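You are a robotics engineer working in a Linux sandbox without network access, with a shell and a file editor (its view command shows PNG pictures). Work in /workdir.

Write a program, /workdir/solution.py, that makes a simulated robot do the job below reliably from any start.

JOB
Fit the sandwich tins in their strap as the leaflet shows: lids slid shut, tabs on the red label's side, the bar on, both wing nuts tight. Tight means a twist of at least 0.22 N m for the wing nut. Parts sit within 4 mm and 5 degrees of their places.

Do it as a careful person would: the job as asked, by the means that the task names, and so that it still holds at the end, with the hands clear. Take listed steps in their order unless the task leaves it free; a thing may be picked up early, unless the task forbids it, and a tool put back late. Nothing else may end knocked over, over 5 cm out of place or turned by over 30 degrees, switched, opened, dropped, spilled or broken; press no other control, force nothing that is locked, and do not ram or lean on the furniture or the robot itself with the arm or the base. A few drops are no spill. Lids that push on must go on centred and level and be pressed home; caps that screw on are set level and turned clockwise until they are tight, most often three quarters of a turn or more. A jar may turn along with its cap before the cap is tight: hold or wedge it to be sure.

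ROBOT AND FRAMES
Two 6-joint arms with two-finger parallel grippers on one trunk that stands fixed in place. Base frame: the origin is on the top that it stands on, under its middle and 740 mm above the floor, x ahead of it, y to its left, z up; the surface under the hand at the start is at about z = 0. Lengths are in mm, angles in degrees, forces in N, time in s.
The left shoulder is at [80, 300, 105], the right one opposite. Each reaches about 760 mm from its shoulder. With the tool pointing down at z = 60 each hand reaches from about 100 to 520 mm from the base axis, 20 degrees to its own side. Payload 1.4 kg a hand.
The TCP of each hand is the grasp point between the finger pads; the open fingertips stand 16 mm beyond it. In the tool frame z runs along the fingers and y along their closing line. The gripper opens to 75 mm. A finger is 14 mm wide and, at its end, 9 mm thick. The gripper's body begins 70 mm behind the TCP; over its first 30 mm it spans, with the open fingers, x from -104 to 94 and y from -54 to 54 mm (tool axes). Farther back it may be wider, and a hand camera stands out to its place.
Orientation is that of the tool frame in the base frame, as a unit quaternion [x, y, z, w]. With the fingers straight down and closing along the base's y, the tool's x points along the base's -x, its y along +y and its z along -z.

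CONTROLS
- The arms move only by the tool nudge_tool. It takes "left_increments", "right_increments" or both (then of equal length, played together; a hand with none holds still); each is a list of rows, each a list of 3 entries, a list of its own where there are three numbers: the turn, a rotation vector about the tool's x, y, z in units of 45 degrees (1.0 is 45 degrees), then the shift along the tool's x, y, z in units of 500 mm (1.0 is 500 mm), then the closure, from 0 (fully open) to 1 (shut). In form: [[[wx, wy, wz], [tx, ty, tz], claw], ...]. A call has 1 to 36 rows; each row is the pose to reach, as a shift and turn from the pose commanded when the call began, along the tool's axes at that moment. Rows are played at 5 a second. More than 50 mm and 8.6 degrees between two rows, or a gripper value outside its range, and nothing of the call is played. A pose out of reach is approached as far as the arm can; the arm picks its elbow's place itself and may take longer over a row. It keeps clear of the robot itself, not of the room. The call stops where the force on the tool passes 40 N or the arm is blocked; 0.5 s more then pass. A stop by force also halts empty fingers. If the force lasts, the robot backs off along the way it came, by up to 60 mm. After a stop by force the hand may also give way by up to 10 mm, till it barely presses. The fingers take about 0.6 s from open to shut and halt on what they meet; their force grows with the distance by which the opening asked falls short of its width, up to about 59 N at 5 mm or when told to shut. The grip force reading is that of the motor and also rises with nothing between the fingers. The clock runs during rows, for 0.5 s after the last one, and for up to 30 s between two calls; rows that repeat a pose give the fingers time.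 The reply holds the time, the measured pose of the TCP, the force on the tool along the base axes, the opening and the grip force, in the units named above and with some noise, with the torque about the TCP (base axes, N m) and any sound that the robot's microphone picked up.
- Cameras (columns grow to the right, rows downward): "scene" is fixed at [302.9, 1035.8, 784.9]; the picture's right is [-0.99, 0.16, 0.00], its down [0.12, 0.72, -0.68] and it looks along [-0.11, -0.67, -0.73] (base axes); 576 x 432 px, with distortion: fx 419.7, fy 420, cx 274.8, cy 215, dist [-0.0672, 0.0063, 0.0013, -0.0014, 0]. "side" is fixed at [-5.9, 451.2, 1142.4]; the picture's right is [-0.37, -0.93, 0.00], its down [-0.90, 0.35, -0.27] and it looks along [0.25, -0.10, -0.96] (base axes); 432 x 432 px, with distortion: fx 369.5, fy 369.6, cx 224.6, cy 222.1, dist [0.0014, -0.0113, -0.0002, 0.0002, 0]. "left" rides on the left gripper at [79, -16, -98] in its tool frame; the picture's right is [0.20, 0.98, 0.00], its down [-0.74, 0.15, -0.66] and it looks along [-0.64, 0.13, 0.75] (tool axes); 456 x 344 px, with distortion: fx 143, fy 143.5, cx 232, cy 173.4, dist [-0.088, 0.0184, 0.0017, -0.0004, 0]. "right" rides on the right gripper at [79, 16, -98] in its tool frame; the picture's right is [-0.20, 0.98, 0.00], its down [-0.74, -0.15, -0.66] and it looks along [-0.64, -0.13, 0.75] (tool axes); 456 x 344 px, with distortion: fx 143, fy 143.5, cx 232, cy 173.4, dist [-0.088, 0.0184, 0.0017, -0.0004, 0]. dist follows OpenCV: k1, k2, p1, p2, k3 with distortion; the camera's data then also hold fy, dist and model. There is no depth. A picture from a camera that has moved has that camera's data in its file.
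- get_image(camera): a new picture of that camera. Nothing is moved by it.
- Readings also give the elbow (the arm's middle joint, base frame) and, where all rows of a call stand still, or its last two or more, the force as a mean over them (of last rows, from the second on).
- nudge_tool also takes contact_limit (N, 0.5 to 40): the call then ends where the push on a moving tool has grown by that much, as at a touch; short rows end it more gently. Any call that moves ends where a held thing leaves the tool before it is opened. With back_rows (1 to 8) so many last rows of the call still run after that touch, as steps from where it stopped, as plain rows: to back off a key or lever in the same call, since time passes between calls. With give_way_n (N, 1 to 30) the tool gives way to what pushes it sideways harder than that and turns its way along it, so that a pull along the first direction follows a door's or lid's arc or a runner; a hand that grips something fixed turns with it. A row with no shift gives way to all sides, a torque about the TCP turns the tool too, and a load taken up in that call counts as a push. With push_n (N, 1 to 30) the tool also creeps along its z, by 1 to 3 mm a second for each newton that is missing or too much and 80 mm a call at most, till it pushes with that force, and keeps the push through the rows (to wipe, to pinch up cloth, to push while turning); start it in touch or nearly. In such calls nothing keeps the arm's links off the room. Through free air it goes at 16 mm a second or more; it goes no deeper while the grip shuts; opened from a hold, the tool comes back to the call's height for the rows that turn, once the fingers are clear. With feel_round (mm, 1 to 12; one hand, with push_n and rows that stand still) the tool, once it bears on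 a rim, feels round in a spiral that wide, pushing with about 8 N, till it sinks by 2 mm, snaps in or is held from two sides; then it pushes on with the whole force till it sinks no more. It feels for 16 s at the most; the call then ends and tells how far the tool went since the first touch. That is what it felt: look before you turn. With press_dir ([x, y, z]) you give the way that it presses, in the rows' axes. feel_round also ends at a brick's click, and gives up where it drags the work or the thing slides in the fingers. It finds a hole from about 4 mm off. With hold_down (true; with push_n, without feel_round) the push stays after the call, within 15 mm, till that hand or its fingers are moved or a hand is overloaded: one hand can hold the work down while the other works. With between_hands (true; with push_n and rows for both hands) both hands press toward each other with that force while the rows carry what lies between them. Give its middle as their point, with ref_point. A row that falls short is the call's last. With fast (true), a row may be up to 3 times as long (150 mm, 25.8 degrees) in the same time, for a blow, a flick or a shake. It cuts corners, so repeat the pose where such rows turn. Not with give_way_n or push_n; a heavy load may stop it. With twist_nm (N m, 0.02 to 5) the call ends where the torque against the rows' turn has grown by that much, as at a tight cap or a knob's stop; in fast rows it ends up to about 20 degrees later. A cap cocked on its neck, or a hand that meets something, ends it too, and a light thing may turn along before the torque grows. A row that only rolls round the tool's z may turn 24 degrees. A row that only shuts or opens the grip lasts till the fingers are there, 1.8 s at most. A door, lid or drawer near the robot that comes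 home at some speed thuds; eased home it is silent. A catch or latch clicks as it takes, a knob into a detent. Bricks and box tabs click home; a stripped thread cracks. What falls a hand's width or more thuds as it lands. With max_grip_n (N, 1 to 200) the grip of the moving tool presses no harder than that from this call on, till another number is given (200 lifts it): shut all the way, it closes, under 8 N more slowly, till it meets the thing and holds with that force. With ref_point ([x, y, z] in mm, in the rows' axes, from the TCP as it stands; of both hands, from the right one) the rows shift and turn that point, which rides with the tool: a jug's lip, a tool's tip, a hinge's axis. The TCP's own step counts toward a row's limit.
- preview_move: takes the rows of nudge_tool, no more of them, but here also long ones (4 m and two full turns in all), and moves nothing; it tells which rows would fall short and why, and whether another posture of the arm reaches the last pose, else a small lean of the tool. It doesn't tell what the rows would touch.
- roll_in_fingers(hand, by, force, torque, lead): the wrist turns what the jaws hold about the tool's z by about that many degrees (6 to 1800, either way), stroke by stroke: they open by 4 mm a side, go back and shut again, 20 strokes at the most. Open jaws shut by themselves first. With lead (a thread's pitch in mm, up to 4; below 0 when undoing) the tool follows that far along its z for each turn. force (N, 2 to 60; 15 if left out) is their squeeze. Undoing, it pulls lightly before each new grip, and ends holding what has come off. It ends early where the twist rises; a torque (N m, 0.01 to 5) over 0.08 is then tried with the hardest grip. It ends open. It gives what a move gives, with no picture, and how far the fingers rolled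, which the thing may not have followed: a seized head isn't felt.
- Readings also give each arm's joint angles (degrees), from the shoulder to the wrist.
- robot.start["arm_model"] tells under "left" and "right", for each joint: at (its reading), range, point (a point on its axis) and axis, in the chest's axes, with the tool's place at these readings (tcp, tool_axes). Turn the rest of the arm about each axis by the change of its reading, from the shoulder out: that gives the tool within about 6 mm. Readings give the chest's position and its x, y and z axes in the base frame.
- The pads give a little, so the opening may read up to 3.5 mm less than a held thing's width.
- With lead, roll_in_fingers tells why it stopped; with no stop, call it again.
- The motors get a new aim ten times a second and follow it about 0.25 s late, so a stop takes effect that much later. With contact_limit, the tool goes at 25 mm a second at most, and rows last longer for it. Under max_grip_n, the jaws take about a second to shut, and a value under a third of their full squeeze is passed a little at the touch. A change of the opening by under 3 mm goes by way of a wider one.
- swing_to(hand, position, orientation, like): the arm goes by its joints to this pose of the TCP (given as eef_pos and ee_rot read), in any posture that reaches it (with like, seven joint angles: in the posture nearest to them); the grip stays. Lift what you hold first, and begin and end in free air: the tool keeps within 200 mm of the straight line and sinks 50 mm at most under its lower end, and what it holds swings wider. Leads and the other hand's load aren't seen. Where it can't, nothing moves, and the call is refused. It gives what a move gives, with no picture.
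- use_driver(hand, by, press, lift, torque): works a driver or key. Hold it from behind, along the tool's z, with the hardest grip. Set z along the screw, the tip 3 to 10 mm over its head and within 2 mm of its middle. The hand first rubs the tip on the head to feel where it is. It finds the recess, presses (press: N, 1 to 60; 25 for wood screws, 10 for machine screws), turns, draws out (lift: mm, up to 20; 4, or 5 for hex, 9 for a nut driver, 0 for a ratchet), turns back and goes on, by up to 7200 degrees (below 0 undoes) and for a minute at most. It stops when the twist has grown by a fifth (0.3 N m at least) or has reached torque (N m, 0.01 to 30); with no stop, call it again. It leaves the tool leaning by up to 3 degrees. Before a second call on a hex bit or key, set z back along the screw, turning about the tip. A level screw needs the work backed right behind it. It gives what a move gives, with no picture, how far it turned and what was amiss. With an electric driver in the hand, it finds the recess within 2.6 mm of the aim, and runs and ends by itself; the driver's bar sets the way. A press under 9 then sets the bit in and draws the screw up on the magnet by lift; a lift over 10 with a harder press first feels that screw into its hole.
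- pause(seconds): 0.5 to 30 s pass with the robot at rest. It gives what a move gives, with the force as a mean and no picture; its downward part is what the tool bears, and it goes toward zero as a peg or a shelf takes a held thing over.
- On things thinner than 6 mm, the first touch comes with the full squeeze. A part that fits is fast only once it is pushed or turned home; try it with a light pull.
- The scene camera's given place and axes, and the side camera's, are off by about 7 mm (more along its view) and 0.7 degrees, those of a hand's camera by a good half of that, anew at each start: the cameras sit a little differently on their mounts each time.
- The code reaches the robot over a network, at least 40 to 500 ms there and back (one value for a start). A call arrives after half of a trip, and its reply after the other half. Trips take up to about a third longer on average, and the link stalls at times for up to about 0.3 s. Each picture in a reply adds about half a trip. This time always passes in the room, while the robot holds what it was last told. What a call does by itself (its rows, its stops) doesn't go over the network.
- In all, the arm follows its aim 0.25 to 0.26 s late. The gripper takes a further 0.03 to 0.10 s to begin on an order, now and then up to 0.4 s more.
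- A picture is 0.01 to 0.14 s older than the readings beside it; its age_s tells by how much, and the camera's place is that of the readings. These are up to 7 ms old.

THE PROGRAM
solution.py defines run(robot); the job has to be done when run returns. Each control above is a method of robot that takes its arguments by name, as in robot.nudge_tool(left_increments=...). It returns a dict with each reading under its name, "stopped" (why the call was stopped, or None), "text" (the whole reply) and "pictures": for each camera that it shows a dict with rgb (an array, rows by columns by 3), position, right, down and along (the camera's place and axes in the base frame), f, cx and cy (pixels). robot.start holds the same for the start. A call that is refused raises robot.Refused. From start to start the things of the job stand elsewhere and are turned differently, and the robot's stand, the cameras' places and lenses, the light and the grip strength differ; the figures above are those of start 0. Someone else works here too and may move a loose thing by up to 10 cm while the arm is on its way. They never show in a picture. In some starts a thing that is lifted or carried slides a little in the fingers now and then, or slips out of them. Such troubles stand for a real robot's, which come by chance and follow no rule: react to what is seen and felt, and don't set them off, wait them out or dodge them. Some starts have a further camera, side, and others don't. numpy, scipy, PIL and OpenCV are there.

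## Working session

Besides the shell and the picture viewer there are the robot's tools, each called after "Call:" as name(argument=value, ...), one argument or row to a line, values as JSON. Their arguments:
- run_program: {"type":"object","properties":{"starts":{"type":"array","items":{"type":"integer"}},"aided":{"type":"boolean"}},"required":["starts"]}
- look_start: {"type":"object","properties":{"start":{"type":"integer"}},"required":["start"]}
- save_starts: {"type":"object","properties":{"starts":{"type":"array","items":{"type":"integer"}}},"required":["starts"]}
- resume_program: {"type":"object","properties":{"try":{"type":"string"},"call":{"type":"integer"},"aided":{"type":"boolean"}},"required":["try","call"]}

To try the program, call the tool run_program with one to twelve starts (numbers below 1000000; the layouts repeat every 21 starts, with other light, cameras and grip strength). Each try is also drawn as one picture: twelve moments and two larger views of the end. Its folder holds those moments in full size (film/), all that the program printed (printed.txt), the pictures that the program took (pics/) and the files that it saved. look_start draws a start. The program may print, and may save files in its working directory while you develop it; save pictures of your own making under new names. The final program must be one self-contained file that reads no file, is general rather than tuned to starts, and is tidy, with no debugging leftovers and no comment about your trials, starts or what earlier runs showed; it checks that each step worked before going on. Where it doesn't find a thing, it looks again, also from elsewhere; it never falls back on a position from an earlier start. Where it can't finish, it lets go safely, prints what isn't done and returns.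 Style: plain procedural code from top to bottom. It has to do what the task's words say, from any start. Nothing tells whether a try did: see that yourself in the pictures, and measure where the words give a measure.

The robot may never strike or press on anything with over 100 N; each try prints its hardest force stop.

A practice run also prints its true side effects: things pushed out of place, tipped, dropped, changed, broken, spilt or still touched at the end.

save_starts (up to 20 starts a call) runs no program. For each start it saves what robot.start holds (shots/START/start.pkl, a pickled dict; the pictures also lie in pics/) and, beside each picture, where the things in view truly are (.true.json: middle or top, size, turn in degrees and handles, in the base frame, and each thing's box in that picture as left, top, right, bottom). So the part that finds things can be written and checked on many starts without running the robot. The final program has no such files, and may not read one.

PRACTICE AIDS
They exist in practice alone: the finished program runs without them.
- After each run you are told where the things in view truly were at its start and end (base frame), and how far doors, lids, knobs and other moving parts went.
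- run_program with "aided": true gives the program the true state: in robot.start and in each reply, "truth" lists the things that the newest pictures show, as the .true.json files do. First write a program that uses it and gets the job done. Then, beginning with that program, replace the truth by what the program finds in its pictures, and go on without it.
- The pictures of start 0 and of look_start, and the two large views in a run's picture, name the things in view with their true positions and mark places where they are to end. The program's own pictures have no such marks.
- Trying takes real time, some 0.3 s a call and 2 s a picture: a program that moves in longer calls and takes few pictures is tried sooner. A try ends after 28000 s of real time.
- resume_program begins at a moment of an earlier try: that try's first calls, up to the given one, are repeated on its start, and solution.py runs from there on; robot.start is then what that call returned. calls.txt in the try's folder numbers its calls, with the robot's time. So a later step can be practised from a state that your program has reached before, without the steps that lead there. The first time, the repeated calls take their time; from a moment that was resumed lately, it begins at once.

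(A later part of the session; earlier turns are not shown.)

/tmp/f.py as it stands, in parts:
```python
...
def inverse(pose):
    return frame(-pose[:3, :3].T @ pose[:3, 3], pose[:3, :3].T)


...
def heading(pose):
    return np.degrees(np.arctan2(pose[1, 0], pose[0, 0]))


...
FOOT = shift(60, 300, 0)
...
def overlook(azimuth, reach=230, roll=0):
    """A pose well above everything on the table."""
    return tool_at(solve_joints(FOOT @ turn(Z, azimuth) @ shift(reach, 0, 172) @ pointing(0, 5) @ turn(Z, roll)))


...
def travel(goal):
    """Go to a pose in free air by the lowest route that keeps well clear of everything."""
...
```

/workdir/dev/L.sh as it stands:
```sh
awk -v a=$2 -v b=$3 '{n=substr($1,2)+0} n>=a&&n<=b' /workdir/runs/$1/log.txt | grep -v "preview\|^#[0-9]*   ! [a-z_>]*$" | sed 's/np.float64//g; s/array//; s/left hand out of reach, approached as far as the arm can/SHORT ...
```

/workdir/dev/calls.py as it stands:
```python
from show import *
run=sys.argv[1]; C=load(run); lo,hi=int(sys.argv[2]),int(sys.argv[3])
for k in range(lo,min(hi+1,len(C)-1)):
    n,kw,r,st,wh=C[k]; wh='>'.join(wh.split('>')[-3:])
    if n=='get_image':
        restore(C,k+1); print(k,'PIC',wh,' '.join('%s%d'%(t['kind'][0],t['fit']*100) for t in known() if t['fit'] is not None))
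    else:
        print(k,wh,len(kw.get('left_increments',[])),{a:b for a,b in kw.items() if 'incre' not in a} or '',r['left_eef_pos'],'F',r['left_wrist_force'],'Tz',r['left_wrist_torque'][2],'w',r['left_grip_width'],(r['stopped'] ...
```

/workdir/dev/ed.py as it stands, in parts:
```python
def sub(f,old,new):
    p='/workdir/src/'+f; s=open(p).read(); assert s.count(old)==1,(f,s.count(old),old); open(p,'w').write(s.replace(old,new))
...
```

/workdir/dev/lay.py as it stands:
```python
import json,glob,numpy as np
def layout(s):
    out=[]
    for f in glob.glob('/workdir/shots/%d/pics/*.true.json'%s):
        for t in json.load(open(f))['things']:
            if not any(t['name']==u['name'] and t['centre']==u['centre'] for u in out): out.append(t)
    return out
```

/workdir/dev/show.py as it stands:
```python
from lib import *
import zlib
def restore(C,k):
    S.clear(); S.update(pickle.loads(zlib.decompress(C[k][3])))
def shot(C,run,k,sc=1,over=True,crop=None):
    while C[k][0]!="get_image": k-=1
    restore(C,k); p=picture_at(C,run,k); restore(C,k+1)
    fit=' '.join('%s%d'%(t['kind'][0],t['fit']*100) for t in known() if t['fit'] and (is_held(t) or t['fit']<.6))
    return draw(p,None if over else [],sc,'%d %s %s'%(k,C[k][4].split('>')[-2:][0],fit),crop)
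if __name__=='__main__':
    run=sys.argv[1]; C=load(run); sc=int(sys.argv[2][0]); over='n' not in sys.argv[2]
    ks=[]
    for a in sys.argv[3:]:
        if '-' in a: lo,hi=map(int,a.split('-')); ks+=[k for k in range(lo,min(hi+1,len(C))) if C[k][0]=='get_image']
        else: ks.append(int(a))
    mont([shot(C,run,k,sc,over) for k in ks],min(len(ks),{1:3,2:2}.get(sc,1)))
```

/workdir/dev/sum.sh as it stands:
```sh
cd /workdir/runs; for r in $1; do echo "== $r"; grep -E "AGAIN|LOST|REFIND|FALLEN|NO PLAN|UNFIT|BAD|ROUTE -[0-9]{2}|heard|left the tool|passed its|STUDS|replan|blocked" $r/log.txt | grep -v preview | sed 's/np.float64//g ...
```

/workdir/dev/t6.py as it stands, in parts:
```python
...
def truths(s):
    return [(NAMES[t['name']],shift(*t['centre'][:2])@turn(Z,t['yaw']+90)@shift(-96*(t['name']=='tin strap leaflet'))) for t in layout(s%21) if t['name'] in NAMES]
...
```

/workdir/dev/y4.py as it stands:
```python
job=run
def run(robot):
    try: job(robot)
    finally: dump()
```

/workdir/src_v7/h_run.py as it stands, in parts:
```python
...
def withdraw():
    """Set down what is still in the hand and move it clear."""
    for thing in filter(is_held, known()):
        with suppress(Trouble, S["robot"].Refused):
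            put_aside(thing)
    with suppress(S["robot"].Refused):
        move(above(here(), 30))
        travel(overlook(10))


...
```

View /workdir/view/a.png

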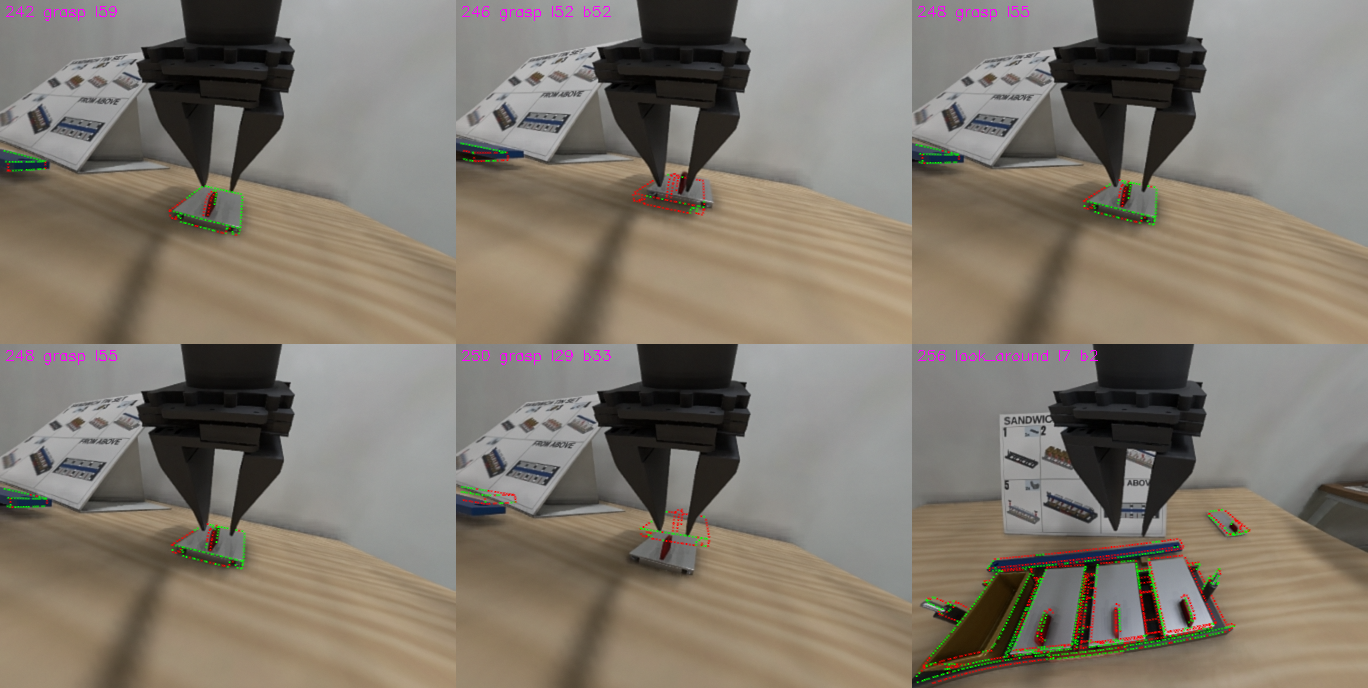

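```bash
cd /workdir/dev; cat t11.py; grep -n "def truths" -A14 t6.py; python - <<'E'
from t6 import *
for s in range(21):
    T=truths(s); st=[p for k,p in T if k=='strap'][0]
    f=inverse(st)@FOOT; o=inverse(st)
    print(s, 'foot in strap frame',f[:2,3].round(),'head',round(heading(st)), 'far',[(k[0],round(np.hypot(*(p[:2,3]-[60,300])))) for k,p in T if np.hypot(*(p[:2,3]-[60,300]))>570 and k!='leaflet'])
E
```

```text
from t9 import *
for s in map(int,sys.argv[1:]):
    stage(s); line='%2d'%s; t0=time.time(); st=S['strap']
    for t,p in zip(known('tin'),POCKETS): put(t,st,shift(0,p,2),np.zeros(6))
    for t,p in zip(known('lid'),known('tin')): put(t,p,shift(z=LID_SEAT),np.zeros(6))
    bar=known('bar')[0]
    if abs(off_by(bar, place_of(st))[5])>90: bar['pose']=bar['pose']@turn(Z,180)
    try: line+=desc(bar,*plan_pick(bar,lambda h:[on(st,0,0,z)@h for z in(87,52)]))
    except Trouble: line+=' XXX'
    put(bar,st,shift(z=POST_TOP),np.zeros(6))
    for stud,t in zip(STUDS,sorted(known("nut"),key=lambda n:off_by(n,place_of(st))[1])):
        try:
            line+=desc(t,*plan_pick(t,lambda h:[over_stud(stud,z,0,h) for z in(87,67)]))
            l,g=plan_strokes(t,stud); line+=' [%d %d]'%(l,g[0]['cost'])
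        except Trouble as e: line+=' XXX '+str(e)
        put(t,st,shift(0,stud,60),np.zeros(6))
    print(line,'%.1f'%(time.time()-t0),flush=True)
4:def truths(s):
5-    return [(NAMES[t['name']],shift(*t['centre'][:2])@turn(Z,t['yaw']+90)@shift(-96*(t['name']=='tin strap leaflet'))) for t in layout(s%21) if t['name'] in NAMES]
6-if __name__=='__main__':
7-  for run in sys.argv[1:]:
8-    t0=time.time(); C=load(run); set_up(Fake(C,run)); P=[picture_at(C,run,i) for i,c in enumerate(C) if c[0]=='get_image']
9-    for p in P[:3]: fit_shapes(p,[S['hand']])
10-    P=P[3:13]; find_strap(P)
11-    if S['strap']['pose'] is None: print(run,'no strap'); continue
12-    t1=time.time()
13-    for kind in list(COUNTS)[1:]: find([t for t in S['things'] if t['kind']==kind],P)
14-    t2=time.time(); F={id(t):[] for t in S['things']}
15-    for p in P:
16-        match(p)
17-        for t in known():
18-            if t['fit'] is not None: F[id(t)].append(round(t['fit']*100))
0 foot in strap frame [-249.   70.] head 6 far [('l', 574)]
1 foot in strap frame [-252.   32.] head 0 far []
2 foot in strap frame [-253.   30.] head 0 far [('l', 575)]
3 foot in strap frame [-260.   18.] head -5 far []
4 foot in strap frame [-262.   19.] head -5 far []
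5 foot in strap frame [-244.   39.] head 3 far [('l', 582)]
6 foot in strap frame [-252.   39.] head 6 far []
7 foot in strap frame [-248.   30.] head 0 far []
8 foot in strap frame [-275.   22.] head 0 far []
9 foot in strap frame [-272.    3.] head -2 far []
10 foot in strap frame [-239.   15.] head -1 far []
11 foot in strap frame [-318. -183.] head -44 far [('t', 575), ('t', 605), ('t', 722)]
12 foot in strap frame [-267.   42.] head -1 far [('l', 598)]
13 foot in strap frame [-310. -172.] head -45 far [('t', 667), ('t', 669)]
14 foot in strap frame [-253.   25.] head -4 far [('l', 582)]
15 foot in strap frame [-340. -193.] head -46 far [('t', 619), ('t', 631), ('t', 728)]
16 foot in strap frame [-252.   56.] head 4 far []
17 foot in strap frame [-248.   11.] head -4 far [('t', 576), ('l', 586)]
18 foot in strap frame [-268.   -1.] head -3 far []
19 foot in strap frame [-234.   33.] head -1 far [('l', 594)]
20 foot in strap frame [-231.   17.] head -1 far []
```

View /workdir/runs/048_start179/film.png

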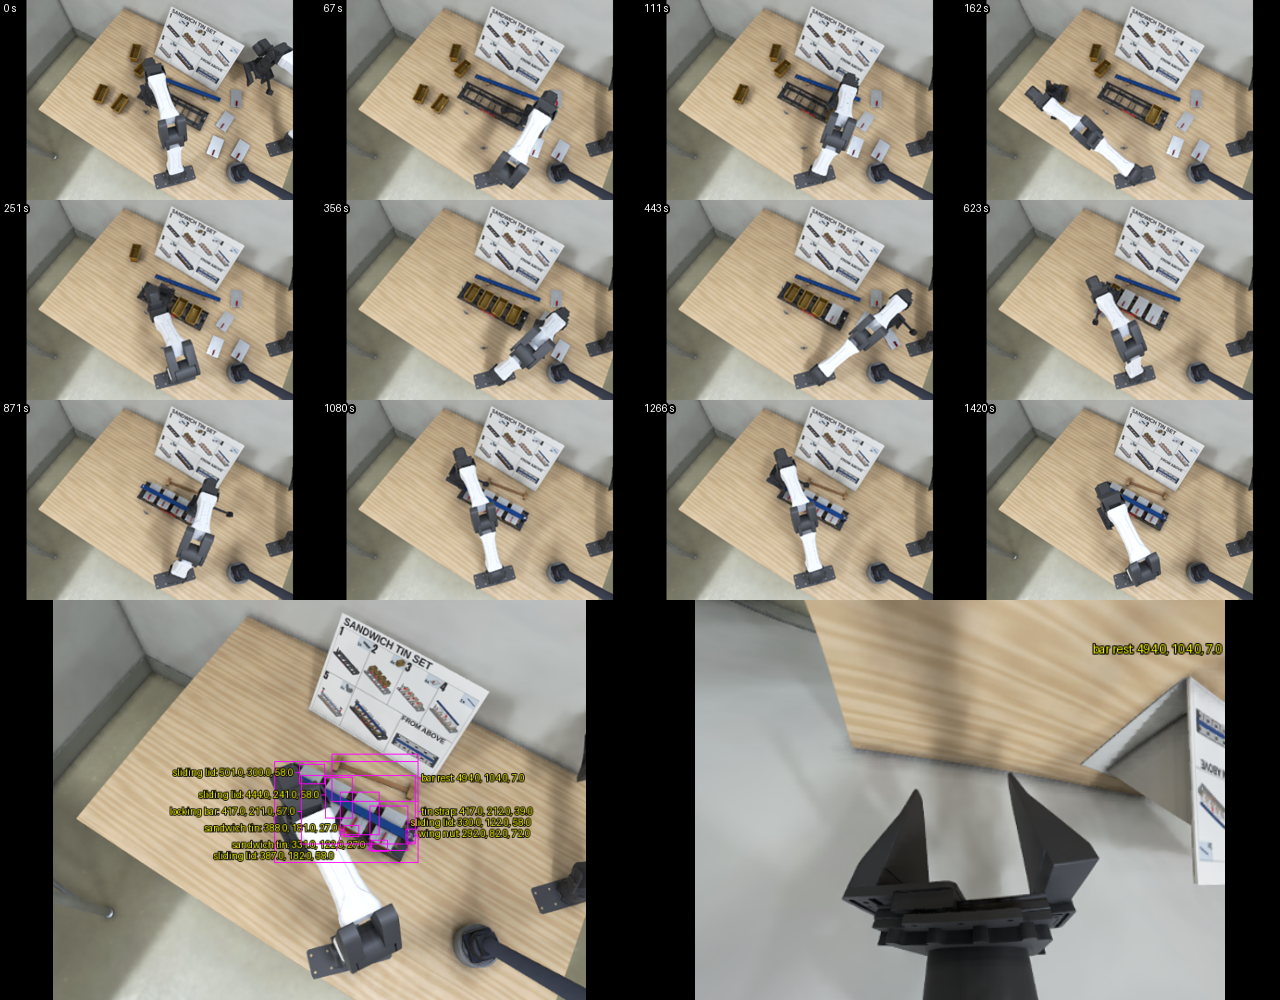

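```bash
cd /workdir; python - <<'E'
import sys; sys.path.insert(0,'dev')
from ed import *
sub('h_run.py','travel(overlook(10))','travel(overlook(80))')
E
python dev/build.py y4.py
```

```text
(no output)
```

Call:
run_program(
  starts=[174,175,176,178,182,183,184,185,186,187,188,200],
)

```text
start 174: the program ran to its end; ended at 1080 s after 595 calls; force stops 0; side effects: none; picture: runs/049_start174/film.png
truly, at the start (base frame, mm): tin strap middle [315.0, 288.0, 39.0], turned -84.0 degrees; sandwich tin middle [285.0, 545.0, 24.0], turned -92.0 degrees; sliding lid middle [189.0, -1.0, 13.0], turned -100.0 degrees; sandwich tin middle [249.0, 657.0, 24.0], turned -70.0 degrees; sliding lid middle [212.0, -123.0, 13.0], turned -82.0 degrees; sandwich tin middle [419.0, 553.0, 24.0], turned -89.0 degrees; sliding lid middle [374.0, -3.0, 13.0], turned -92.0 degrees; sandwich tin middle [384.0, 677.0, 24.0], turned -97.0 degrees; sliding lid middle [443.0, -99.0, 13.0], turned -66.0 degrees; locking bar middle [438.0, 249.0, 18.0], turned -92.0 degrees; wing nut middle [118.0, 455.0, 11.0], turned -129.0 degrees; wing nut middle [115.0, 157.0, 11.0], turned -50.0 degrees; bar rest middle [438.0, 249.0, 7.0], turned -92.0 degrees; tin strap leaflet middle [588.0, 339.0, 133.0], turned -92.0 degrees
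truly, at the end (base frame, mm): tin strap middle [313.0, 288.0, 39.0], turned -83.0 degrees; sandwich tin middle [328.0, 166.0, 27.0], turned -84.0 degrees; sliding lid middle [327.0, 166.0, 58.0], turned -84.0 degrees; sandwich tin middle [319.0, 248.0, 27.0], turned -83.0 degrees; sliding lid middle [309.0, 327.0, 58.0], turned -83.0 degrees; sandwich tin middle [310.0, 328.0, 27.0], turned -83.0 degrees; sliding lid middle [318.0, 248.0, 58.0], turned -83.0 degrees; sandwich tin middle [300.0, 409.0, 27.0], turned -83.0 degrees; sliding lid middle [299.0, 409.0, 58.0], turned -83.0 degrees; locking bar middle [313.0, 287.0, 57.0], turned -83.0 degrees; wing nut middle [293.0, 467.0, 72.0], turned 91.0 degrees; wing nut middle [334.0, 109.0, 72.0], turned -158.0 degrees

start 175: the program ran to its end; ended at 1282 s after 674 calls; force stops 0; side effects: none; picture: runs/049_start175/film.png
truly, at the start (base frame, mm): tin strap middle [308.0, 270.0, 39.0], turned -90.0 degrees; sandwich tin middle [266.0, 551.0, 24.0], turned -97.0 degrees; sliding lid middle [207.0, -4.0, 13.0], turned -82.0 degrees; sandwich tin middle [200.0, 642.0, 24.0], turned -106.0 degrees; sliding lid middle [189.0, -114.0, 13.0], turned -55.0 degrees; sandwich tin middle [437.0, 554.0, 24.0], turned -87.0 degrees; sliding lid middle [358.0, 15.0, 13.0], turned -83.0 degrees; sandwich tin middle [421.0, 682.0, 24.0], turned -97.0 degrees; sliding lid middle [315.0, -117.0, 13.0], turned -91.0 degrees; locking bar middle [427.0, 272.0, 18.0], turned -90.0 degrees; wing nut middle [171.0, 424.0, 11.0], turned -78.0 degrees; wing nut middle [218.0, 167.0, 11.0], turned -33.0 degrees; bar rest middle [427.0, 272.0, 7.0], turned -90.0 degrees; tin strap leaflet middle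 [588.0, 286.0, 133.0], turned -85.0 degrees
truly, at the end (base frame, mm): tin strap middle [306.0, 270.0, 39.0], turned -90.0 degrees; sandwich tin middle [307.0, 148.0, 27.0], turned -90.0 degrees; sliding lid middle [307.0, 148.0, 58.0], turned -90.0 degrees; sandwich tin middle [307.0, 229.0, 27.0], turned 90.0 degrees; sliding lid middle [306.0, 310.0, 58.0], turned -90.0 degrees; sandwich tin middle [307.0, 310.0, 27.0], turned -90.0 degrees; sliding lid middle [306.0, 230.0, 58.0], turned -90.0 degrees; sandwich tin middle [307.0, 392.0, 27.0], turned 90.0 degrees; sliding lid middle [306.0, 392.0, 58.0], turned -90.0 degrees; locking bar middle [307.0, 270.0, 57.0], turned -90.0 degrees; wing nut middle [306.0, 450.0, 72.0], turned -96.0 degrees; wing nut middle [307.0, 90.0, 72.0], turned 20.0 degrees; bar rest middle [427.0, 272.0, 7.0], turned -90.0 degrees

start 176: the program ran to its end; ended at 1336 s after 591 calls; force stops 0; side effects: none; picture: runs/049_start176/film.png
truly, at the start (base frame, mm): tin strap middle [335.0, 278.0, 39.0], turned -90.0 degrees; sandwich tin middle [265.0, 528.0, 24.0], turned -91.0 degrees; sliding lid middle [209.0, -9.0, 13.0], turned -85.0 degrees; sandwich tin middle [279.0, 644.0, 24.0], turned -73.0 degrees; sliding lid middle [230.0, -137.0, 13.0], turned -66.0 degrees; sandwich tin middle [396.0, 540.0, 24.0], turned -87.0 degrees; sliding lid middle [495.0, 6.0, 13.0], turned -96.0 degrees; sandwich tin middle [477.0, 642.0, 24.0], turned -72.0 degrees; sliding lid middle [388.0, -136.0, 13.0], turned -77.0 degrees; locking bar middle [450.0, 282.0, 18.0], turned -92.0 degrees; wing nut middle [192.0, 385.0, 11.0], turned -140.0 degrees; wing nut middle [167.0, 61.0, 11.0], turned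 -57.0 degrees; bar rest middle [450.0, 282.0, 7.0], turned -92.0 degrees; tin strap leaflet middle [603.0, 295.0, 133.0], turned -93.0 degrees
truly, at the end (base frame, mm): tin strap middle [335.0, 278.0, 39.0], turned -90.0 degrees; sandwich tin middle [336.0, 155.0, 27.0], turned -90.0 degrees; sliding lid middle [335.0, 156.0, 58.0], turned -90.0 degrees; sandwich tin middle [336.0, 237.0, 27.0], turned -90.0 degrees; sliding lid middle [335.0, 237.0, 58.0], turned -90.0 degrees; sandwich tin middle [336.0, 319.0, 27.0], turned -90.0 degrees; sliding lid middle [334.0, 318.0, 58.0], turned -90.0 degrees; sandwich tin middle [336.0, 402.0, 27.0], turned -90.0 degrees; sliding lid middle [335.0, 402.0, 58.0], turned -89.0 degrees; locking bar middle [336.0, 277.0, 57.0], turned -90.0 degrees; wing nut middle [335.0, 458.0, 72.0], turned 86.0 degrees; wing nut middle [335.0, 98.0, 72.0], turned -164.0 degrees

start 178: the program ran to its end; ended at 1305 s after 570 calls; force stops 0; side effects: none; picture: runs/049_start178/film.png
truly, at the start (base frame, mm): tin strap middle [299.0, 281.0, 39.0], turned -91.0 degrees; sandwich tin middle [217.0, 545.0, 24.0], turned -90.0 degrees; sliding lid middle [179.0, -2.0, 13.0], turned -90.0 degrees; sandwich tin middle [265.0, 656.0, 24.0], turned -100.0 degrees; sliding lid middle [180.0, -123.0, 13.0], turned -84.0 degrees; sandwich tin middle [348.0, 523.0, 24.0], turned -94.0 degrees; sliding lid middle [411.0, 0.0, 13.0], turned -84.0 degrees; sandwich tin middle [476.0, 631.0, 24.0], turned -92.0 degrees; sliding lid middle [385.0, -137.0, 13.0], turned -85.0 degrees; locking bar middle [420.0, 260.0, 18.0], turned -87.0 degrees; wing nut middle [158.0, 386.0, 11.0], turned -117.0 degrees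; wing nut middle [173.0, 186.0, 11.0], turned -79.0 degrees; bar rest middle [420.0, 260.0, 7.0], turned -87.0 degrees; tin strap leaflet middle [583.0, 359.0, 133.0], turned -87.0 degrees
truly, at the end (base frame, mm): tin strap middle [298.0, 281.0, 39.0], turned -91.0 degrees; sandwich tin middle [296.0, 158.0, 27.0], turned -91.0 degrees; sliding lid middle [296.0, 158.0, 58.0], turned -91.0 degrees; sandwich tin middle [300.0, 321.0, 27.0], turned 89.0 degrees; sliding lid middle [297.0, 240.0, 58.0], turned -91.0 degrees; sandwich tin middle [298.0, 240.0, 27.0], turned -91.0 degrees; sliding lid middle [299.0, 321.0, 58.0], turned -91.0 degrees; sandwich tin middle [302.0, 403.0, 27.0], turned -91.0 degrees; sliding lid middle [301.0, 402.0, 58.0], turned -91.0 degrees; locking bar middle [298.0, 282.0, 57.0], turned -91.0 degrees; wing nut middle [303.0, 461.0, 72.0], turned -90.0 degrees; wing nut middle [294.0, 101.0, 72.0], turned -164.0 degrees

start 182: the program ran to its end; ended at 867 s after 519 calls; force stops 0; side effects: none; picture: runs/049_start182/film.png
truly, at the start (base frame, mm): tin strap middle [311.0, 257.0, 39.0], turned -94.0 degrees; sandwich tin middle [202.0, 524.0, 24.0], turned -89.0 degrees; sliding lid middle [229.0, 9.0, 13.0], turned -97.0 degrees; sandwich tin middle [206.0, 663.0, 24.0], turned -116.0 degrees; sliding lid middle [261.0, -144.0, 13.0], turned -95.0 degrees; sandwich tin middle [376.0, 526.0, 24.0], turned -92.0 degrees; sliding lid middle [368.0, 0.0, 13.0], turned -87.0 degrees; sandwich tin middle [432.0, 668.0, 24.0], turned -62.0 degrees; sliding lid middle [450.0, -132.0, 13.0], turned -64.0 degrees; locking bar middle [428.0, 283.0, 18.0], turned -87.0 degrees; wing nut middle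 [176.0, 392.0, 11.0], turned -83.0 degrees; wing nut middle [134.0, 205.0, 11.0], turned -44.0 degrees; bar rest middle [428.0, 283.0, 7.0], turned -87.0 degrees; tin strap leaflet middle [594.0, 311.0, 133.0], turned -86.0 degrees
truly, at the end (base frame, mm): tin strap middle [364.0, 101.0, 39.0], turned -111.0 degrees; sandwich tin middle [321.0, -14.0, 27.0], turned -111.0 degrees; sliding lid middle [321.0, -13.0, 58.0], turned -111.0 degrees; sandwich tin middle [380.0, 139.0, 27.0], turned 69.0 degrees; sliding lid middle [349.0, 64.0, 58.0], turned -111.0 degrees; sandwich tin middle [350.0, 63.0, 27.0], turned -111.0 degrees; sliding lid middle [379.0, 139.0, 58.0], turned -111.0 degrees; sandwich tin middle [408.0, 215.0, 27.0], turned -111.0 degrees; sliding lid middle [407.0, 215.0, 58.0], turned -111.0 degrees; locking bar middle [493.0, 268.0, 18.0], turned -85.0 degrees; wing nut middle [176.0, 392.0, 11.0], turned -83.0 degrees; wing nut middle [134.0, 205.0, 11.0], turned -44.0 degrees
Stopped: could not pick up a bar. Not fitted: bar, nut, nut.

start 183: the program ran to its end; ended at 1619 s after 739 calls; force stops 0; side effects: none; picture: runs/049_start183/film.png
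truly, at the start (base frame, mm): tin strap middle [435.0, 190.0, 39.0], turned -136.0 degrees; sandwich tin middle [554.0, 423.0, 24.0], turned -121.0 degrees; sliding lid middle [188.0, 26.0, 13.0], turned -144.0 degrees; sandwich tin middle [652.0, 480.0, 24.0], turned -144.0 degrees; sliding lid middle [116.0, -43.0, 13.0], turned -141.0 degrees; sandwich tin middle [690.0, 261.0, 24.0], turned -137.0 degrees; sliding lid middle [328.0, -80.0, 13.0], turned -137.0 degrees; sandwich tin middle [787.0, 341.0, 24.0], turned -123.0 degrees; sliding lid middle [191.0, -177.0, 13.0], turned -128.0 degrees; locking bar middle [496.0, 93.0, 18.0], turned -141.0 degrees; wing nut middle [328.0, 381.0, 11.0], turned -158.0 degrees; wing nut middle [192.0, 142.0, 11.0], turned -119.0 degrees; bar rest middle [496.0, 93.0, 7.0], turned -141.0 degrees; tin strap leaflet middle [576.0, -93.0, 133.0], turned -137.0 degrees
truly, at the end (base frame, mm): tin strap middle [436.0, 189.0, 39.0], turned -137.0 degrees; sandwich tin middle [347.0, 104.0, 27.0], turned -137.0 degrees; sliding lid middle [346.0, 104.0, 58.0], turned -137.0 degrees; sandwich tin middle [407.0, 160.0, 27.0], turned -137.0 degrees; sliding lid middle [406.0, 160.0, 58.0], turned -137.0 degrees; sandwich tin middle [467.0, 217.0, 27.0], turned -136.0 degrees; sliding lid middle [466.0, 218.0, 58.0], turned -136.0 degrees; sandwich tin middle [526.0, 273.0, 27.0], turned -136.0 degrees; sliding lid middle [525.0, 274.0, 58.0], turned -136.0 degrees; locking bar middle [437.0, 189.0, 57.0], turned -137.0 degrees; wing nut middle [567.0, 313.0, 72.0], turned 57.0 degrees; wing nut middle [305.0, 66.0, 72.0], turned -161.0 degrees; tin strap leaflet middle [576.0, -93.0, 133.0], turned -137.0 degrees

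start 184: the program ran to its end; ended at 1368 s after 661 calls; force stops 0; side effects: none; picture: runs/049_start184/film.png
truly, at the start (base frame, mm): tin strap middle [315.0, 262.0, 39.0], turned -86.0 degrees; sandwich tin middle [196.0, 535.0, 24.0], turned -97.0 degrees; sliding lid middle [223.0, 0.0, 13.0], turned -78.0 degrees; sandwich tin middle [214.0, 647.0, 24.0], turned -121.0 degrees; sliding lid middle [163.0, -107.0, 13.0], turned -105.0 degrees; sandwich tin middle [423.0, 514.0, 24.0], turned -85.0 degrees; sliding lid middle [379.0, 3.0, 13.0], turned -75.0 degrees; sandwich tin middle [526.0, 617.0, 24.0], turned -51.0 degrees; sliding lid middle [360.0, -138.0, 13.0], turned -112.0 degrees; locking bar middle [440.0, 275.0, 18.0], turned -99.0 degrees; wing nut middle [181.0, 437.0, 11.0], turned -87.0 degrees; wing nut middle [140.0, 103.0, 11.0], turned -37.0 degrees; bar rest middle [440.0, 275.0, 7.0], turned -99.0 degrees; tin strap leaflet middle [618.0, 310.0, 133.0], turned -92.0 degrees
truly, at the end (base frame, mm): tin strap middle [315.0, 262.0, 39.0], turned -86.0 degrees; sandwich tin middle [324.0, 140.0, 27.0], turned 94.0 degrees; sliding lid middle [323.0, 140.0, 58.0], turned -86.0 degrees; sandwich tin middle [318.0, 222.0, 27.0], turned 94.0 degrees; sliding lid middle [318.0, 222.0, 58.0], turned -86.0 degrees; sandwich tin middle [313.0, 304.0, 27.0], turned -86.0 degrees; sliding lid middle [312.0, 303.0, 58.0], turned -86.0 degrees; sandwich tin middle [307.0, 384.0, 27.0], turned -86.0 degrees; sliding lid middle [306.0, 383.0, 58.0], turned -86.0 degrees; locking bar middle [315.0, 263.0, 57.0], turned -86.0 degrees; wing nut middle [303.0, 441.0, 72.0], turned -102.0 degrees; wing nut middle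 [327.0, 82.0, 72.0], turned -161.0 degrees

start 185: the program ran to its end; ended at 1288 s after 617 calls; force stops 0; side effects: none; picture: runs/049_start185/film.png
truly, at the start (base frame, mm): tin strap middle [307.0, 272.0, 39.0], turned -94.0 degrees; sandwich tin middle [245.0, 546.0, 24.0], turned -98.0 degrees; sliding lid middle [214.0, 4.0, 13.0], turned -101.0 degrees; sandwich tin middle [268.0, 656.0, 24.0], turned -106.0 degrees; sliding lid middle [237.0, -129.0, 13.0], turned -79.0 degrees; sandwich tin middle [369.0, 529.0, 24.0], turned -90.0 degrees; sliding lid middle [458.0, -6.0, 13.0], turned -84.0 degrees; sandwich tin middle [536.0, 624.0, 24.0], turned -113.0 degrees; sliding lid middle [484.0, -104.0, 13.0], turned -92.0 degrees; locking bar middle [422.0, 250.0, 18.0], turned -89.0 degrees; wing nut middle [160.0, 492.0, 11.0], turned -104.0 degrees; wing nut middle [87.0, 137.0, 11.0], turned -58.0 degrees; bar rest middle [422.0, 250.0, 7.0], turned -89.0 degrees; tin strap leaflet middle [581.0, 292.0, 133.0], turned -88.0 degrees
truly, at the end (base frame, mm): tin strap middle [305.0, 272.0, 39.0], turned -94.0 degrees; sandwich tin middle [297.0, 149.0, 27.0], turned -94.0 degrees; sliding lid middle [296.0, 150.0, 58.0], turned -94.0 degrees; sandwich tin middle [309.0, 312.0, 27.0], turned 86.0 degrees; sliding lid middle [302.0, 231.0, 58.0], turned -94.0 degrees; sandwich tin middle [303.0, 231.0, 27.0], turned -94.0 degrees; sliding lid middle [306.0, 311.0, 58.0], turned -94.0 degrees; sandwich tin middle [315.0, 395.0, 27.0], turned -94.0 degrees; sliding lid middle [314.0, 394.0, 58.0], turned -94.0 degrees; locking bar middle [305.0, 271.0, 57.0], turned -94.0 degrees; wing nut middle [318.0, 451.0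, 72.0], turned 84.0 degrees; wing nut middle [292.0, 92.0, 72.0], turned -164.0 degrees

start 186: the program ran to its end; ended at 1329 s after 719 calls; force stops 0; side effects: none; picture: runs/049_start186/film.png
truly, at the start (base frame, mm): tin strap middle [328.0, 287.0, 39.0], turned -93.0 degrees; sandwich tin middle [198.0, 541.0, 24.0], turned -76.0 degrees; sliding lid middle [259.0, 8.0, 13.0], turned -96.0 degrees; sandwich tin middle [260.0, 654.0, 24.0], turned -98.0 degrees; sliding lid middle [211.0, -125.0, 13.0], turned -50.0 degrees; sandwich tin middle [390.0, 548.0, 24.0], turned -103.0 degrees; sliding lid middle [471.0, -7.0, 13.0], turned -85.0 degrees; sandwich tin middle [522.0, 578.0, 24.0], turned -51.0 degrees; sliding lid middle [456.0, -104.0, 13.0], turned -78.0 degrees; locking bar middle [439.0, 255.0, 18.0], turned -90.0 degrees; wing nut middle [185.0, 404.0, 11.0], turned -99.0 degrees; wing nut middle [106.0, 182.0, 11.0], turned -98.0 degrees; bar rest middle [439.0, 255.0, 7.0], turned -90.0 degrees; tin strap leaflet middle [602.0, 271.0, 133.0], turned -86.0 degrees
truly, at the end (base frame, mm): tin strap middle [329.0, 286.0, 39.0], turned -93.0 degrees; sandwich tin middle [323.0, 164.0, 27.0], turned -93.0 degrees; sliding lid middle [322.0, 165.0, 58.0], turned -93.0 degrees; sandwich tin middle [328.0, 246.0, 27.0], turned 87.0 degrees; sliding lid middle [327.0, 245.0, 58.0], turned -93.0 degrees; sandwich tin middle [332.0, 326.0, 27.0], turned -93.0 degrees; sliding lid middle [331.0, 325.0, 58.0], turned -93.0 degrees; sandwich tin middle [337.0, 408.0, 27.0], turned -93.0 degrees; sliding lid middle [336.0, 407.0, 58.0], turned -93.0 degrees; locking bar middle [330.0, 285.0, 57.0], turned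 -93.0 degrees; wing nut middle [340.0, 465.0, 72.0], turned -99.0 degrees; wing nut middle [319.0, 106.0, 72.0], turned 18.0 degrees

start 187: the program ran to its end; ended at 1123 s after 709 calls; force stops 0; side effects: none; picture: runs/049_start187/film.png
truly, at the start (base frame, mm): tin strap middle [293.0, 263.0, 39.0], turned -91.0 degrees; sandwich tin middle [212.0, 542.0, 24.0], turned -88.0 degrees; sliding lid middle [233.0, 1.0, 13.0], turned -102.0 degrees; sandwich tin middle [218.0, 675.0, 24.0], turned -116.0 degrees; sliding lid middle [212.0, -135.0, 13.0], turned -88.0 degrees; sandwich tin middle [344.0, 534.0, 24.0], turned -69.0 degrees; sliding lid middle [475.0, 8.0, 13.0], turned -92.0 degrees; sandwich tin middle [384.0, 649.0, 24.0], turned -59.0 degrees; sliding lid middle [494.0, -105.0, 13.0], turned -93.0 degrees; locking bar middle [404.0, 270.0, 18.0], turned -93.0 degrees; wing nut middle [173.0, 453.0, 11.0], turned -120.0 degrees; wing nut middle [146.0, 209.0, 11.0], turned -65.0 degrees; bar rest middle [404.0, 270.0, 7.0], turned -93.0 degrees; tin strap leaflet middle [581.0, 297.0, 133.0], turned -92.0 degrees
truly, at the end (base frame, mm): tin strap middle [293.0, 263.0, 39.0], turned -91.0 degrees; sandwich tin middle [292.0, 141.0, 27.0], turned -91.0 degrees; sliding lid middle [291.0, 141.0, 58.0], turned -91.0 degrees; sandwich tin middle [294.0, 304.0, 27.0], turned 89.0 degrees; sliding lid middle [292.0, 223.0, 58.0], turned -90.0 degrees; sandwich tin middle [292.0, 223.0, 27.0], turned -91.0 degrees; sliding lid middle [293.0, 303.0, 58.0], turned -91.0 degrees; sandwich tin middle [295.0, 386.0, 27.0], turned -91.0 degrees; sliding lid middle [294.0, 386.0, 58.0], turned -91.0 degrees;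 locking bar middle [293.0, 263.0, 57.0], turned -91.0 degrees; wing nut middle [295.0, 443.0, 72.0], turned 87.0 degrees; wing nut middle [290.0, 83.0, 72.0], turned -166.0 degrees; bar rest middle [404.0, 270.0, 7.0], turned -93.0 degrees

start 188: the program ran to its end; ended at 1208 s after 754 calls; force stops 0; side effects: none; picture: runs/049_start188/film.png
truly, at the start (base frame, mm): tin strap middle [291.0, 279.0, 39.0], turned -91.0 degrees; sandwich tin middle [260.0, 537.0, 24.0], turned -76.0 degrees; sliding lid middle [213.0, 5.0, 13.0], turned -90.0 degrees; sandwich tin middle [242.0, 658.0, 24.0], turned -88.0 degrees; sliding lid middle [222.0, -122.0, 13.0], turned -120.0 degrees; sandwich tin middle [426.0, 542.0, 24.0], turned -90.0 degrees; sliding lid middle [390.0, 21.0, 13.0], turned -109.0 degrees; sandwich tin middle [389.0, 661.0, 24.0], turned -60.0 degrees; sliding lid middle [416.0, -120.0, 13.0], turned -78.0 degrees; locking bar middle [403.0, 275.0, 18.0], turned -97.0 degrees; wing nut middle [182.0, 353.0, 11.0], turned -133.0 degrees; wing nut middle [126.0, 101.0, 11.0], turned -66.0 degrees; bar rest middle [403.0, 275.0, 7.0], turned -97.0 degrees; tin strap leaflet middle [611.0, 356.0, 133.0], turned -85.0 degrees
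truly, at the end (base frame, mm): tin strap middle [291.0, 279.0, 39.0], turned -90.0 degrees; sandwich tin middle [291.0, 157.0, 27.0], turned -91.0 degrees; sliding lid middle [290.0, 157.0, 58.0], turned -90.0 degrees; sandwich tin middle [292.0, 238.0, 27.0], turned -91.0 degrees; sliding lid middle [291.0, 319.0, 58.0], turned -90.0 degrees; sandwich tin middle [292.0, 320.0, 27.0], turned -90.0 degrees; sliding lid middle [291.0, 238.0, 58.0], turned -91.0 degrees; sandwich tin middle [293.0, 401.0, 27.0], turned -90.0 degrees; sliding lid middle [292.0, 401.0, 58.0], turned -91.0 degrees; locking bar middle [291.0, 280.0, 57.0], turned -90.0 degrees; wing nut middle [292.0, 459.0, 72.0], turned -93.0 degrees; wing nut middle [290.0, 99.0, 72.0], turned 17.0 degrees; bar rest middle [403.0, 275.0, 7.0], turned -97.0 degrees

start 200: the program ran to its end; ended at 1433 s after 743 calls; force stops 0; side effects: none; picture: runs/049_start200/film.png
truly, at the start (base frame, mm): tin strap middle [416.0, 211.0, 39.0], turned -134.0 degrees; sandwich tin middle [486.0, 482.0, 24.0], turned -137.0 degrees; sliding lid middle [149.0, 59.0, 13.0], turned -130.0 degrees; sandwich tin middle [567.0, 571.0, 24.0], turned -122.0 degrees; sliding lid middle [99.0, -60.0, 13.0], turned -140.0 degrees; sandwich tin middle [665.0, 318.0, 24.0], turned -143.0 degrees; sliding lid middle [262.0, -38.0, 13.0], turned -142.0 degrees; sandwich tin middle [781.0, 335.0, 24.0], turned -115.0 degrees; sliding lid middle [371.0, -146.0, 13.0], turned -112.0 degrees; locking bar middle [494.0, 104.0, 18.0], turned -127.0 degrees; wing nut middle [414.0, 360.0, 11.0], turned -140.0 degrees; wing nut middle [207.0, 316.0, 11.0], turned -106.0 degrees; bar rest middle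 [494.0, 104.0, 7.0], turned -127.0 degrees; tin strap leaflet middle [660.0, 17.0, 133.0], turned -140.0 degrees
truly, at the end (base frame, mm): tin strap middle [415.0, 212.0, 39.0], turned -133.0 degrees; sandwich tin middle [331.0, 121.0, 27.0], turned 47.0 degrees; sliding lid middle [330.0, 122.0, 58.0], turned -133.0 degrees; sandwich tin middle [387.0, 181.0, 27.0], turned -133.0 degrees; sliding lid middle [386.0, 181.0, 58.0], turned -133.0 degrees; sandwich tin middle [445.0, 242.0, 27.0], turned -133.0 degrees; sliding lid middle [444.0, 242.0, 58.0], turned -133.0 degrees; sandwich tin middle [499.0, 301.0, 27.0], turned -133.0 degrees; sliding lid middle [498.0, 301.0, 58.0], turned -133.0 degrees; locking bar middle [415.0, 213.0, 57.0], turned -133.0 degrees; wing nut middle [538.0, 344.0, 72.0], turned -121.0 degrees; wing nut middle [292.0, 81.0, 72.0], turned -167.0 degrees
```

```bash
cd /workdir/dev; bash sum.sh "049_*" 22; grep -h -E "^.{0,12}tight" ../runs/049_*/log.txt | awk '{printf "%s ", $3}'
```

```text
== 049_start174
== 049_start175
#276 AGAIN lid
#290 AGAIN lid
#303 REFIND strap None
== 049_start176
#137 AGAIN tin
#221 ROUTE -20.61 [(21.084477625968457), (12.57922614908452)]
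#253 AGAIN lid
== 049_start178
#176   ! bring>carry_low  11 (left hand): the held thing left the tool
#178 LOST lid 0.1
#181 REFIND lid (([ -8.1, -39.9,   0. ,   0. ,   0. ,  -0.9]), (0.85))
#181 AGAIN lid
== 049_start182
#90 REFIND strap (([  64.9, -153. ,    0. ,   -0. ,    0. ,  -16.8]), (0.71))
#90 REFIND lid (([  0. , 131.3,   0. ,   0. ,   0. , -19. ]), (0.56))
#90 REFIND bar (([ 66.3, -37.9,   0. ,   0. ,  -0. ,   2.4]), (0.75))
#92 REFIND strap None
#96 REFIND strap None
#96 REFIND tin (([55.4, 18.2,  0. ,  0. ,  0. , -0.3]), (0.83))
#96 AGAIN tin
#99 REFIND strap None
#102 REFIND strap None
#104 REFIND strap None
#106 REFIND strap None
#109 REFIND strap None
#111 REFIND strap (([  64.3, -153.1,    0. ,   -0. ,    0. ,  -16.9]), (0.72))
#111 REFIND lid None
#113 REFIND lid None
#115 REFIND lid (([ 16.5, -89.7,   0. ,   0. ,   0. ,  47.5]), (0.81))
#115 REFIND lid None
#117 REFIND lid None
#119 REFIND lid None
#122 REFIND lid None
#157 REFIND lid (([-19.9, -60.5,  -0. ,   0. ,  -0. , -50. ]), (0.81))
#157 replan lid 63.72 50.01
== 049_start183
#118 AGAIN tin
#145   ! carry_low>travel  1 (left hand): the held thing left the tool
#147 LOST tin 0.0
#231 REFIND lid (([35.5, 54.1,  0. ,  0. ,  0. ,  1.7]), (0.82))
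#231 replan lid 64.56 1.67
== 049_start184
== 049_start185
#60 REFIND tin (([77.3,  9.8,  0. ,  0. ,  0. , -0.5]), (0.83))
#60 replan tin 77.69 0.5
#225 REFIND strap None
== 049_start186
#68   ! bring>carry_low  36 (left hand): the held thing left the tool
#70 LOST tin 0.0
#73 REFIND tin (([-110.9,   67.6,    0. ,    0. ,    0. ,  155.4]), (0.76))
#73 AGAIN tin
#155 AGAIN tin
#324 AGAIN lid
#336 AGAIN lid
#413 replan nut 2.1 12.71
#428 LOST nut 2.6
== 049_start187
#196 ROUTE -11.8 [(18.81783549132068), (8.905256075677704)]
== 049_start188
#93 REFIND strap None
#95 REFIND strap None
#342 AGAIN bar
== 049_start200
#343 AGAIN lid
#419   ! bring>carry_low  15 (left hand): the held thing left the tool
#421 LOST nut 0.0
#424 REFIND nut (([   1.8,  106.9,    0. ,   -0. ,   -0. , -175.7]), (0.82))
#424 AGAIN nut
True True True True True True True True True True True True True True True True True True True True True True 
```

View /workdir/runs/049_start182/film.png

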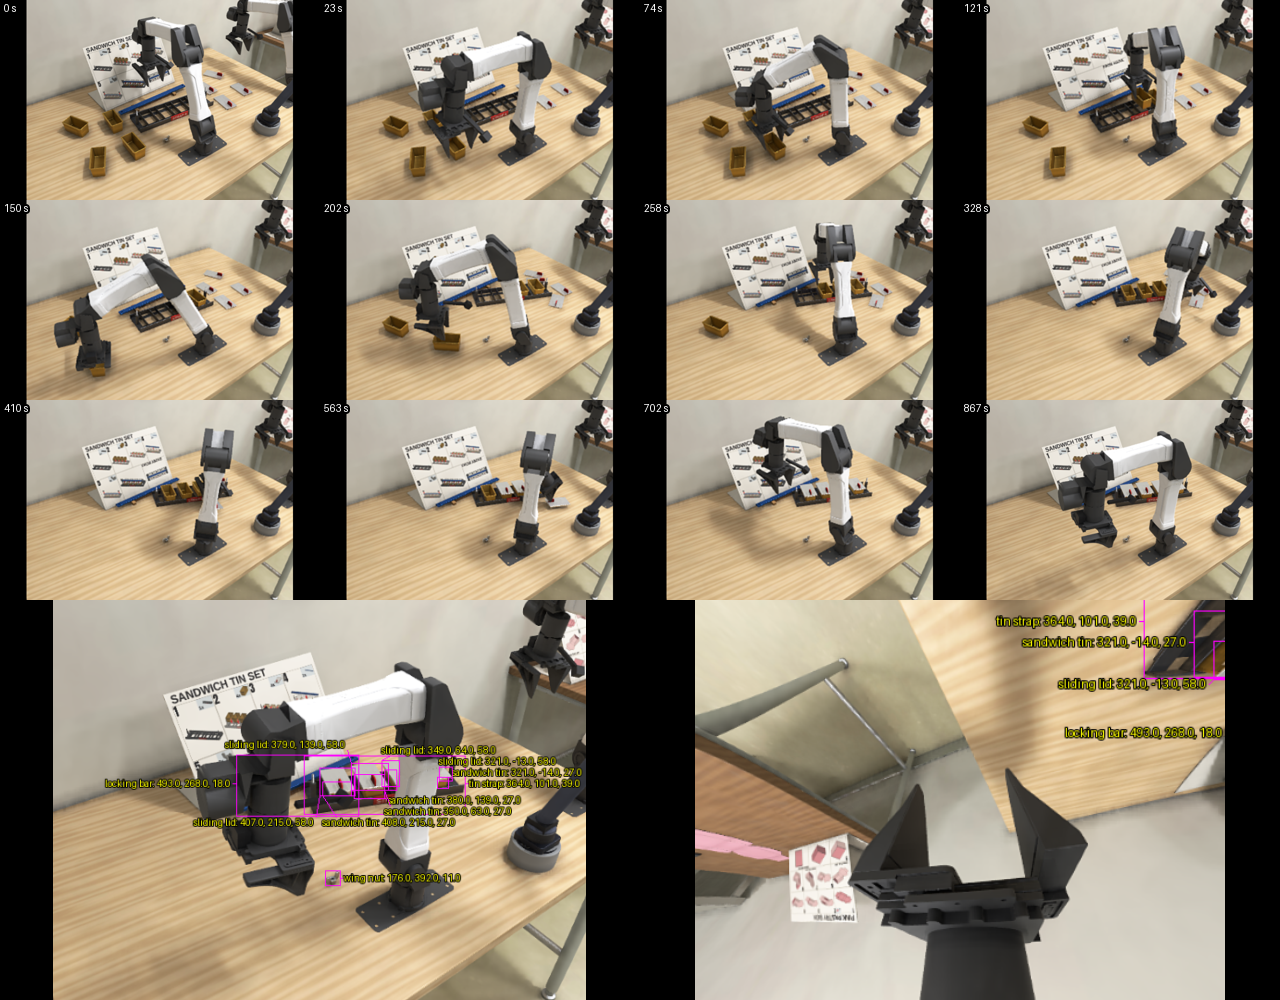

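```bash
cd /workdir/dev; bash L.sh 049_start182 72 97 170; python calls.py 049_start182 83 92 | cut -c1-200; cat t44.py; python show.py 049_start182 1.4 74 76 83 86 88 90
```

```text
#74 left tin [ -1.  -40.6   1.9   0.    0.1  -0.1] 0.86
#74 plan tin 396 [(0, 56, 0, False)]
#84 grip tin [ 0.   0.3  0.6 -0.  -0.2 -0. ] 0.83 [0.0, -1.6, -0.2]
#87 held 55.1 [ 1.1 -0.1  0.3  0.   0.1 -0.1] 0.8
#87 carry tin 21 10 [18, 16, 16, 16, 16, 16, 33, 33, 33, 33, 36]
#90 REFIND strap (([  64.9, -153. ,    0. ,   -0. ,    0. ,  -16.8]), (0.71))
#90 REFIND lid (([  0. , 131.3,   0. ,   0. ,   0. , -19. ]), (0.56))
#90 REFIND bar (([ 66.3, -37.9,   0. ,   0. ,  -0. ,   2.4]), (0.75))
#90 SLIP? tin 0.14 0.38 [ 6.9 -0.  -4.   0.  30.  -0. ]
#90 carry tin 11 10 [35, 33, 33, 33, 33, 16]
#92 REFIND strap None
#92 SLIP? tin 0.16 0.36 [ 6.2  0.  -7.9 -0.  15.   0. ]
#96 REFIND strap None
#96 REFIND tin (([55.4, 18.2,  0. ,  0. ,  0. , -0.3]), (0.83))
#96 AGAIN tin
#96 plan tin 296 [(0, 56, 0, False)]
83 pick>grasp>ease 2 {'contact_limit': 6.0} [205.4, 661.6, 47.2] F [0.0, -1.6, -0.2] Tz 0.0 w 69.1 
84 PIC pick>grasp>look t83
85 grasp>close_on>set_opening 4 {'max_grip_n': 40} [205.2, 662.3, 46.2] F [1.0, 2.1, 1.1] Tz -0.04 w 55.1 
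86 fetch>pick>move 2  [205.3, 661.7, 64.5] F [0.6, -0.6, -2.0] Tz 0.04 w 55.1 
87 PIC pick>see_held>look t79
88 seat_tin>bring>carry_low 36  [283.2, 325.0, 79.3] F [-3.3, 6.0, -1.1] Tz 0.48 w 55.2 
89 seat_tin>bring>carry_low 3  [308.6, 313.4, 82.2] F [-3.5, 5.2, 0.9] Tz 0.46 w 55.2 
90 PIC bring>see_held>look s11 t13 t9 t86 t17 l28 b74 n73
91 put_aside>set_down>carry_low 13  [226.9, 452.1, 51.3] F [0.0, -2.4, 16.0] Tz -0.1 w 54.8 
92 PIC set_down>see_held>look s21 t16 b84 n84
from show import *
run=sys.argv[1]; C=load(run)
for k in map(int,sys.argv[2:]):
    restore(C,k); named=[(t['kind'],i,(place_of(t),l)) for t in known(*BOXES) if not is_held(t) for i,l in enumerate(BOXES[t['kind']])]
    held=[t for t in known() if is_held(t)]
    o=last if C[k][4]==C[k-1][4] and len(C[k-1][1].get('left_increments',[]))==36 else links(S['aim'])[3]; rows=C[k][1]['left_increments']
    st=inverse(place_of(S['strap']))
    for i,r in enumerate(rows):
        last=o@twist(np.r_[np.array(r[1])*500,np.array(r[0])*45]); j=solve_joints(last); T=tool_at(j); wr=links(solve_joints(T))[2]
        sets=[('F',finger_points(S['width']),T,0),('H',HAND_BALLS[:,:3],T,HAND_BALLS[:,3]),('W',WRIST_BALLS[:,:3],wr,WRIST_BALLS[:,3])]+[('L',carry(t['pose'],body_points(t['kind'])),T,0) for t in held]
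        out=[]
        for n,pts,P,rad in sets:
            ds=[(distances(carry(P,pts),[b])-rad,kind,ii) for kind,ii,b in named]; d,kind,ii=min(ds,key=lambda e:e[0].min())
            if d.min()<25: out.append('%s%s-%s%d=%.0f'%(n,pts[d.argmin()].round().astype(int),kind,ii,d.min()))
        print(k,i,(st@T)[:3,3].round(),j.round(),*out)
```

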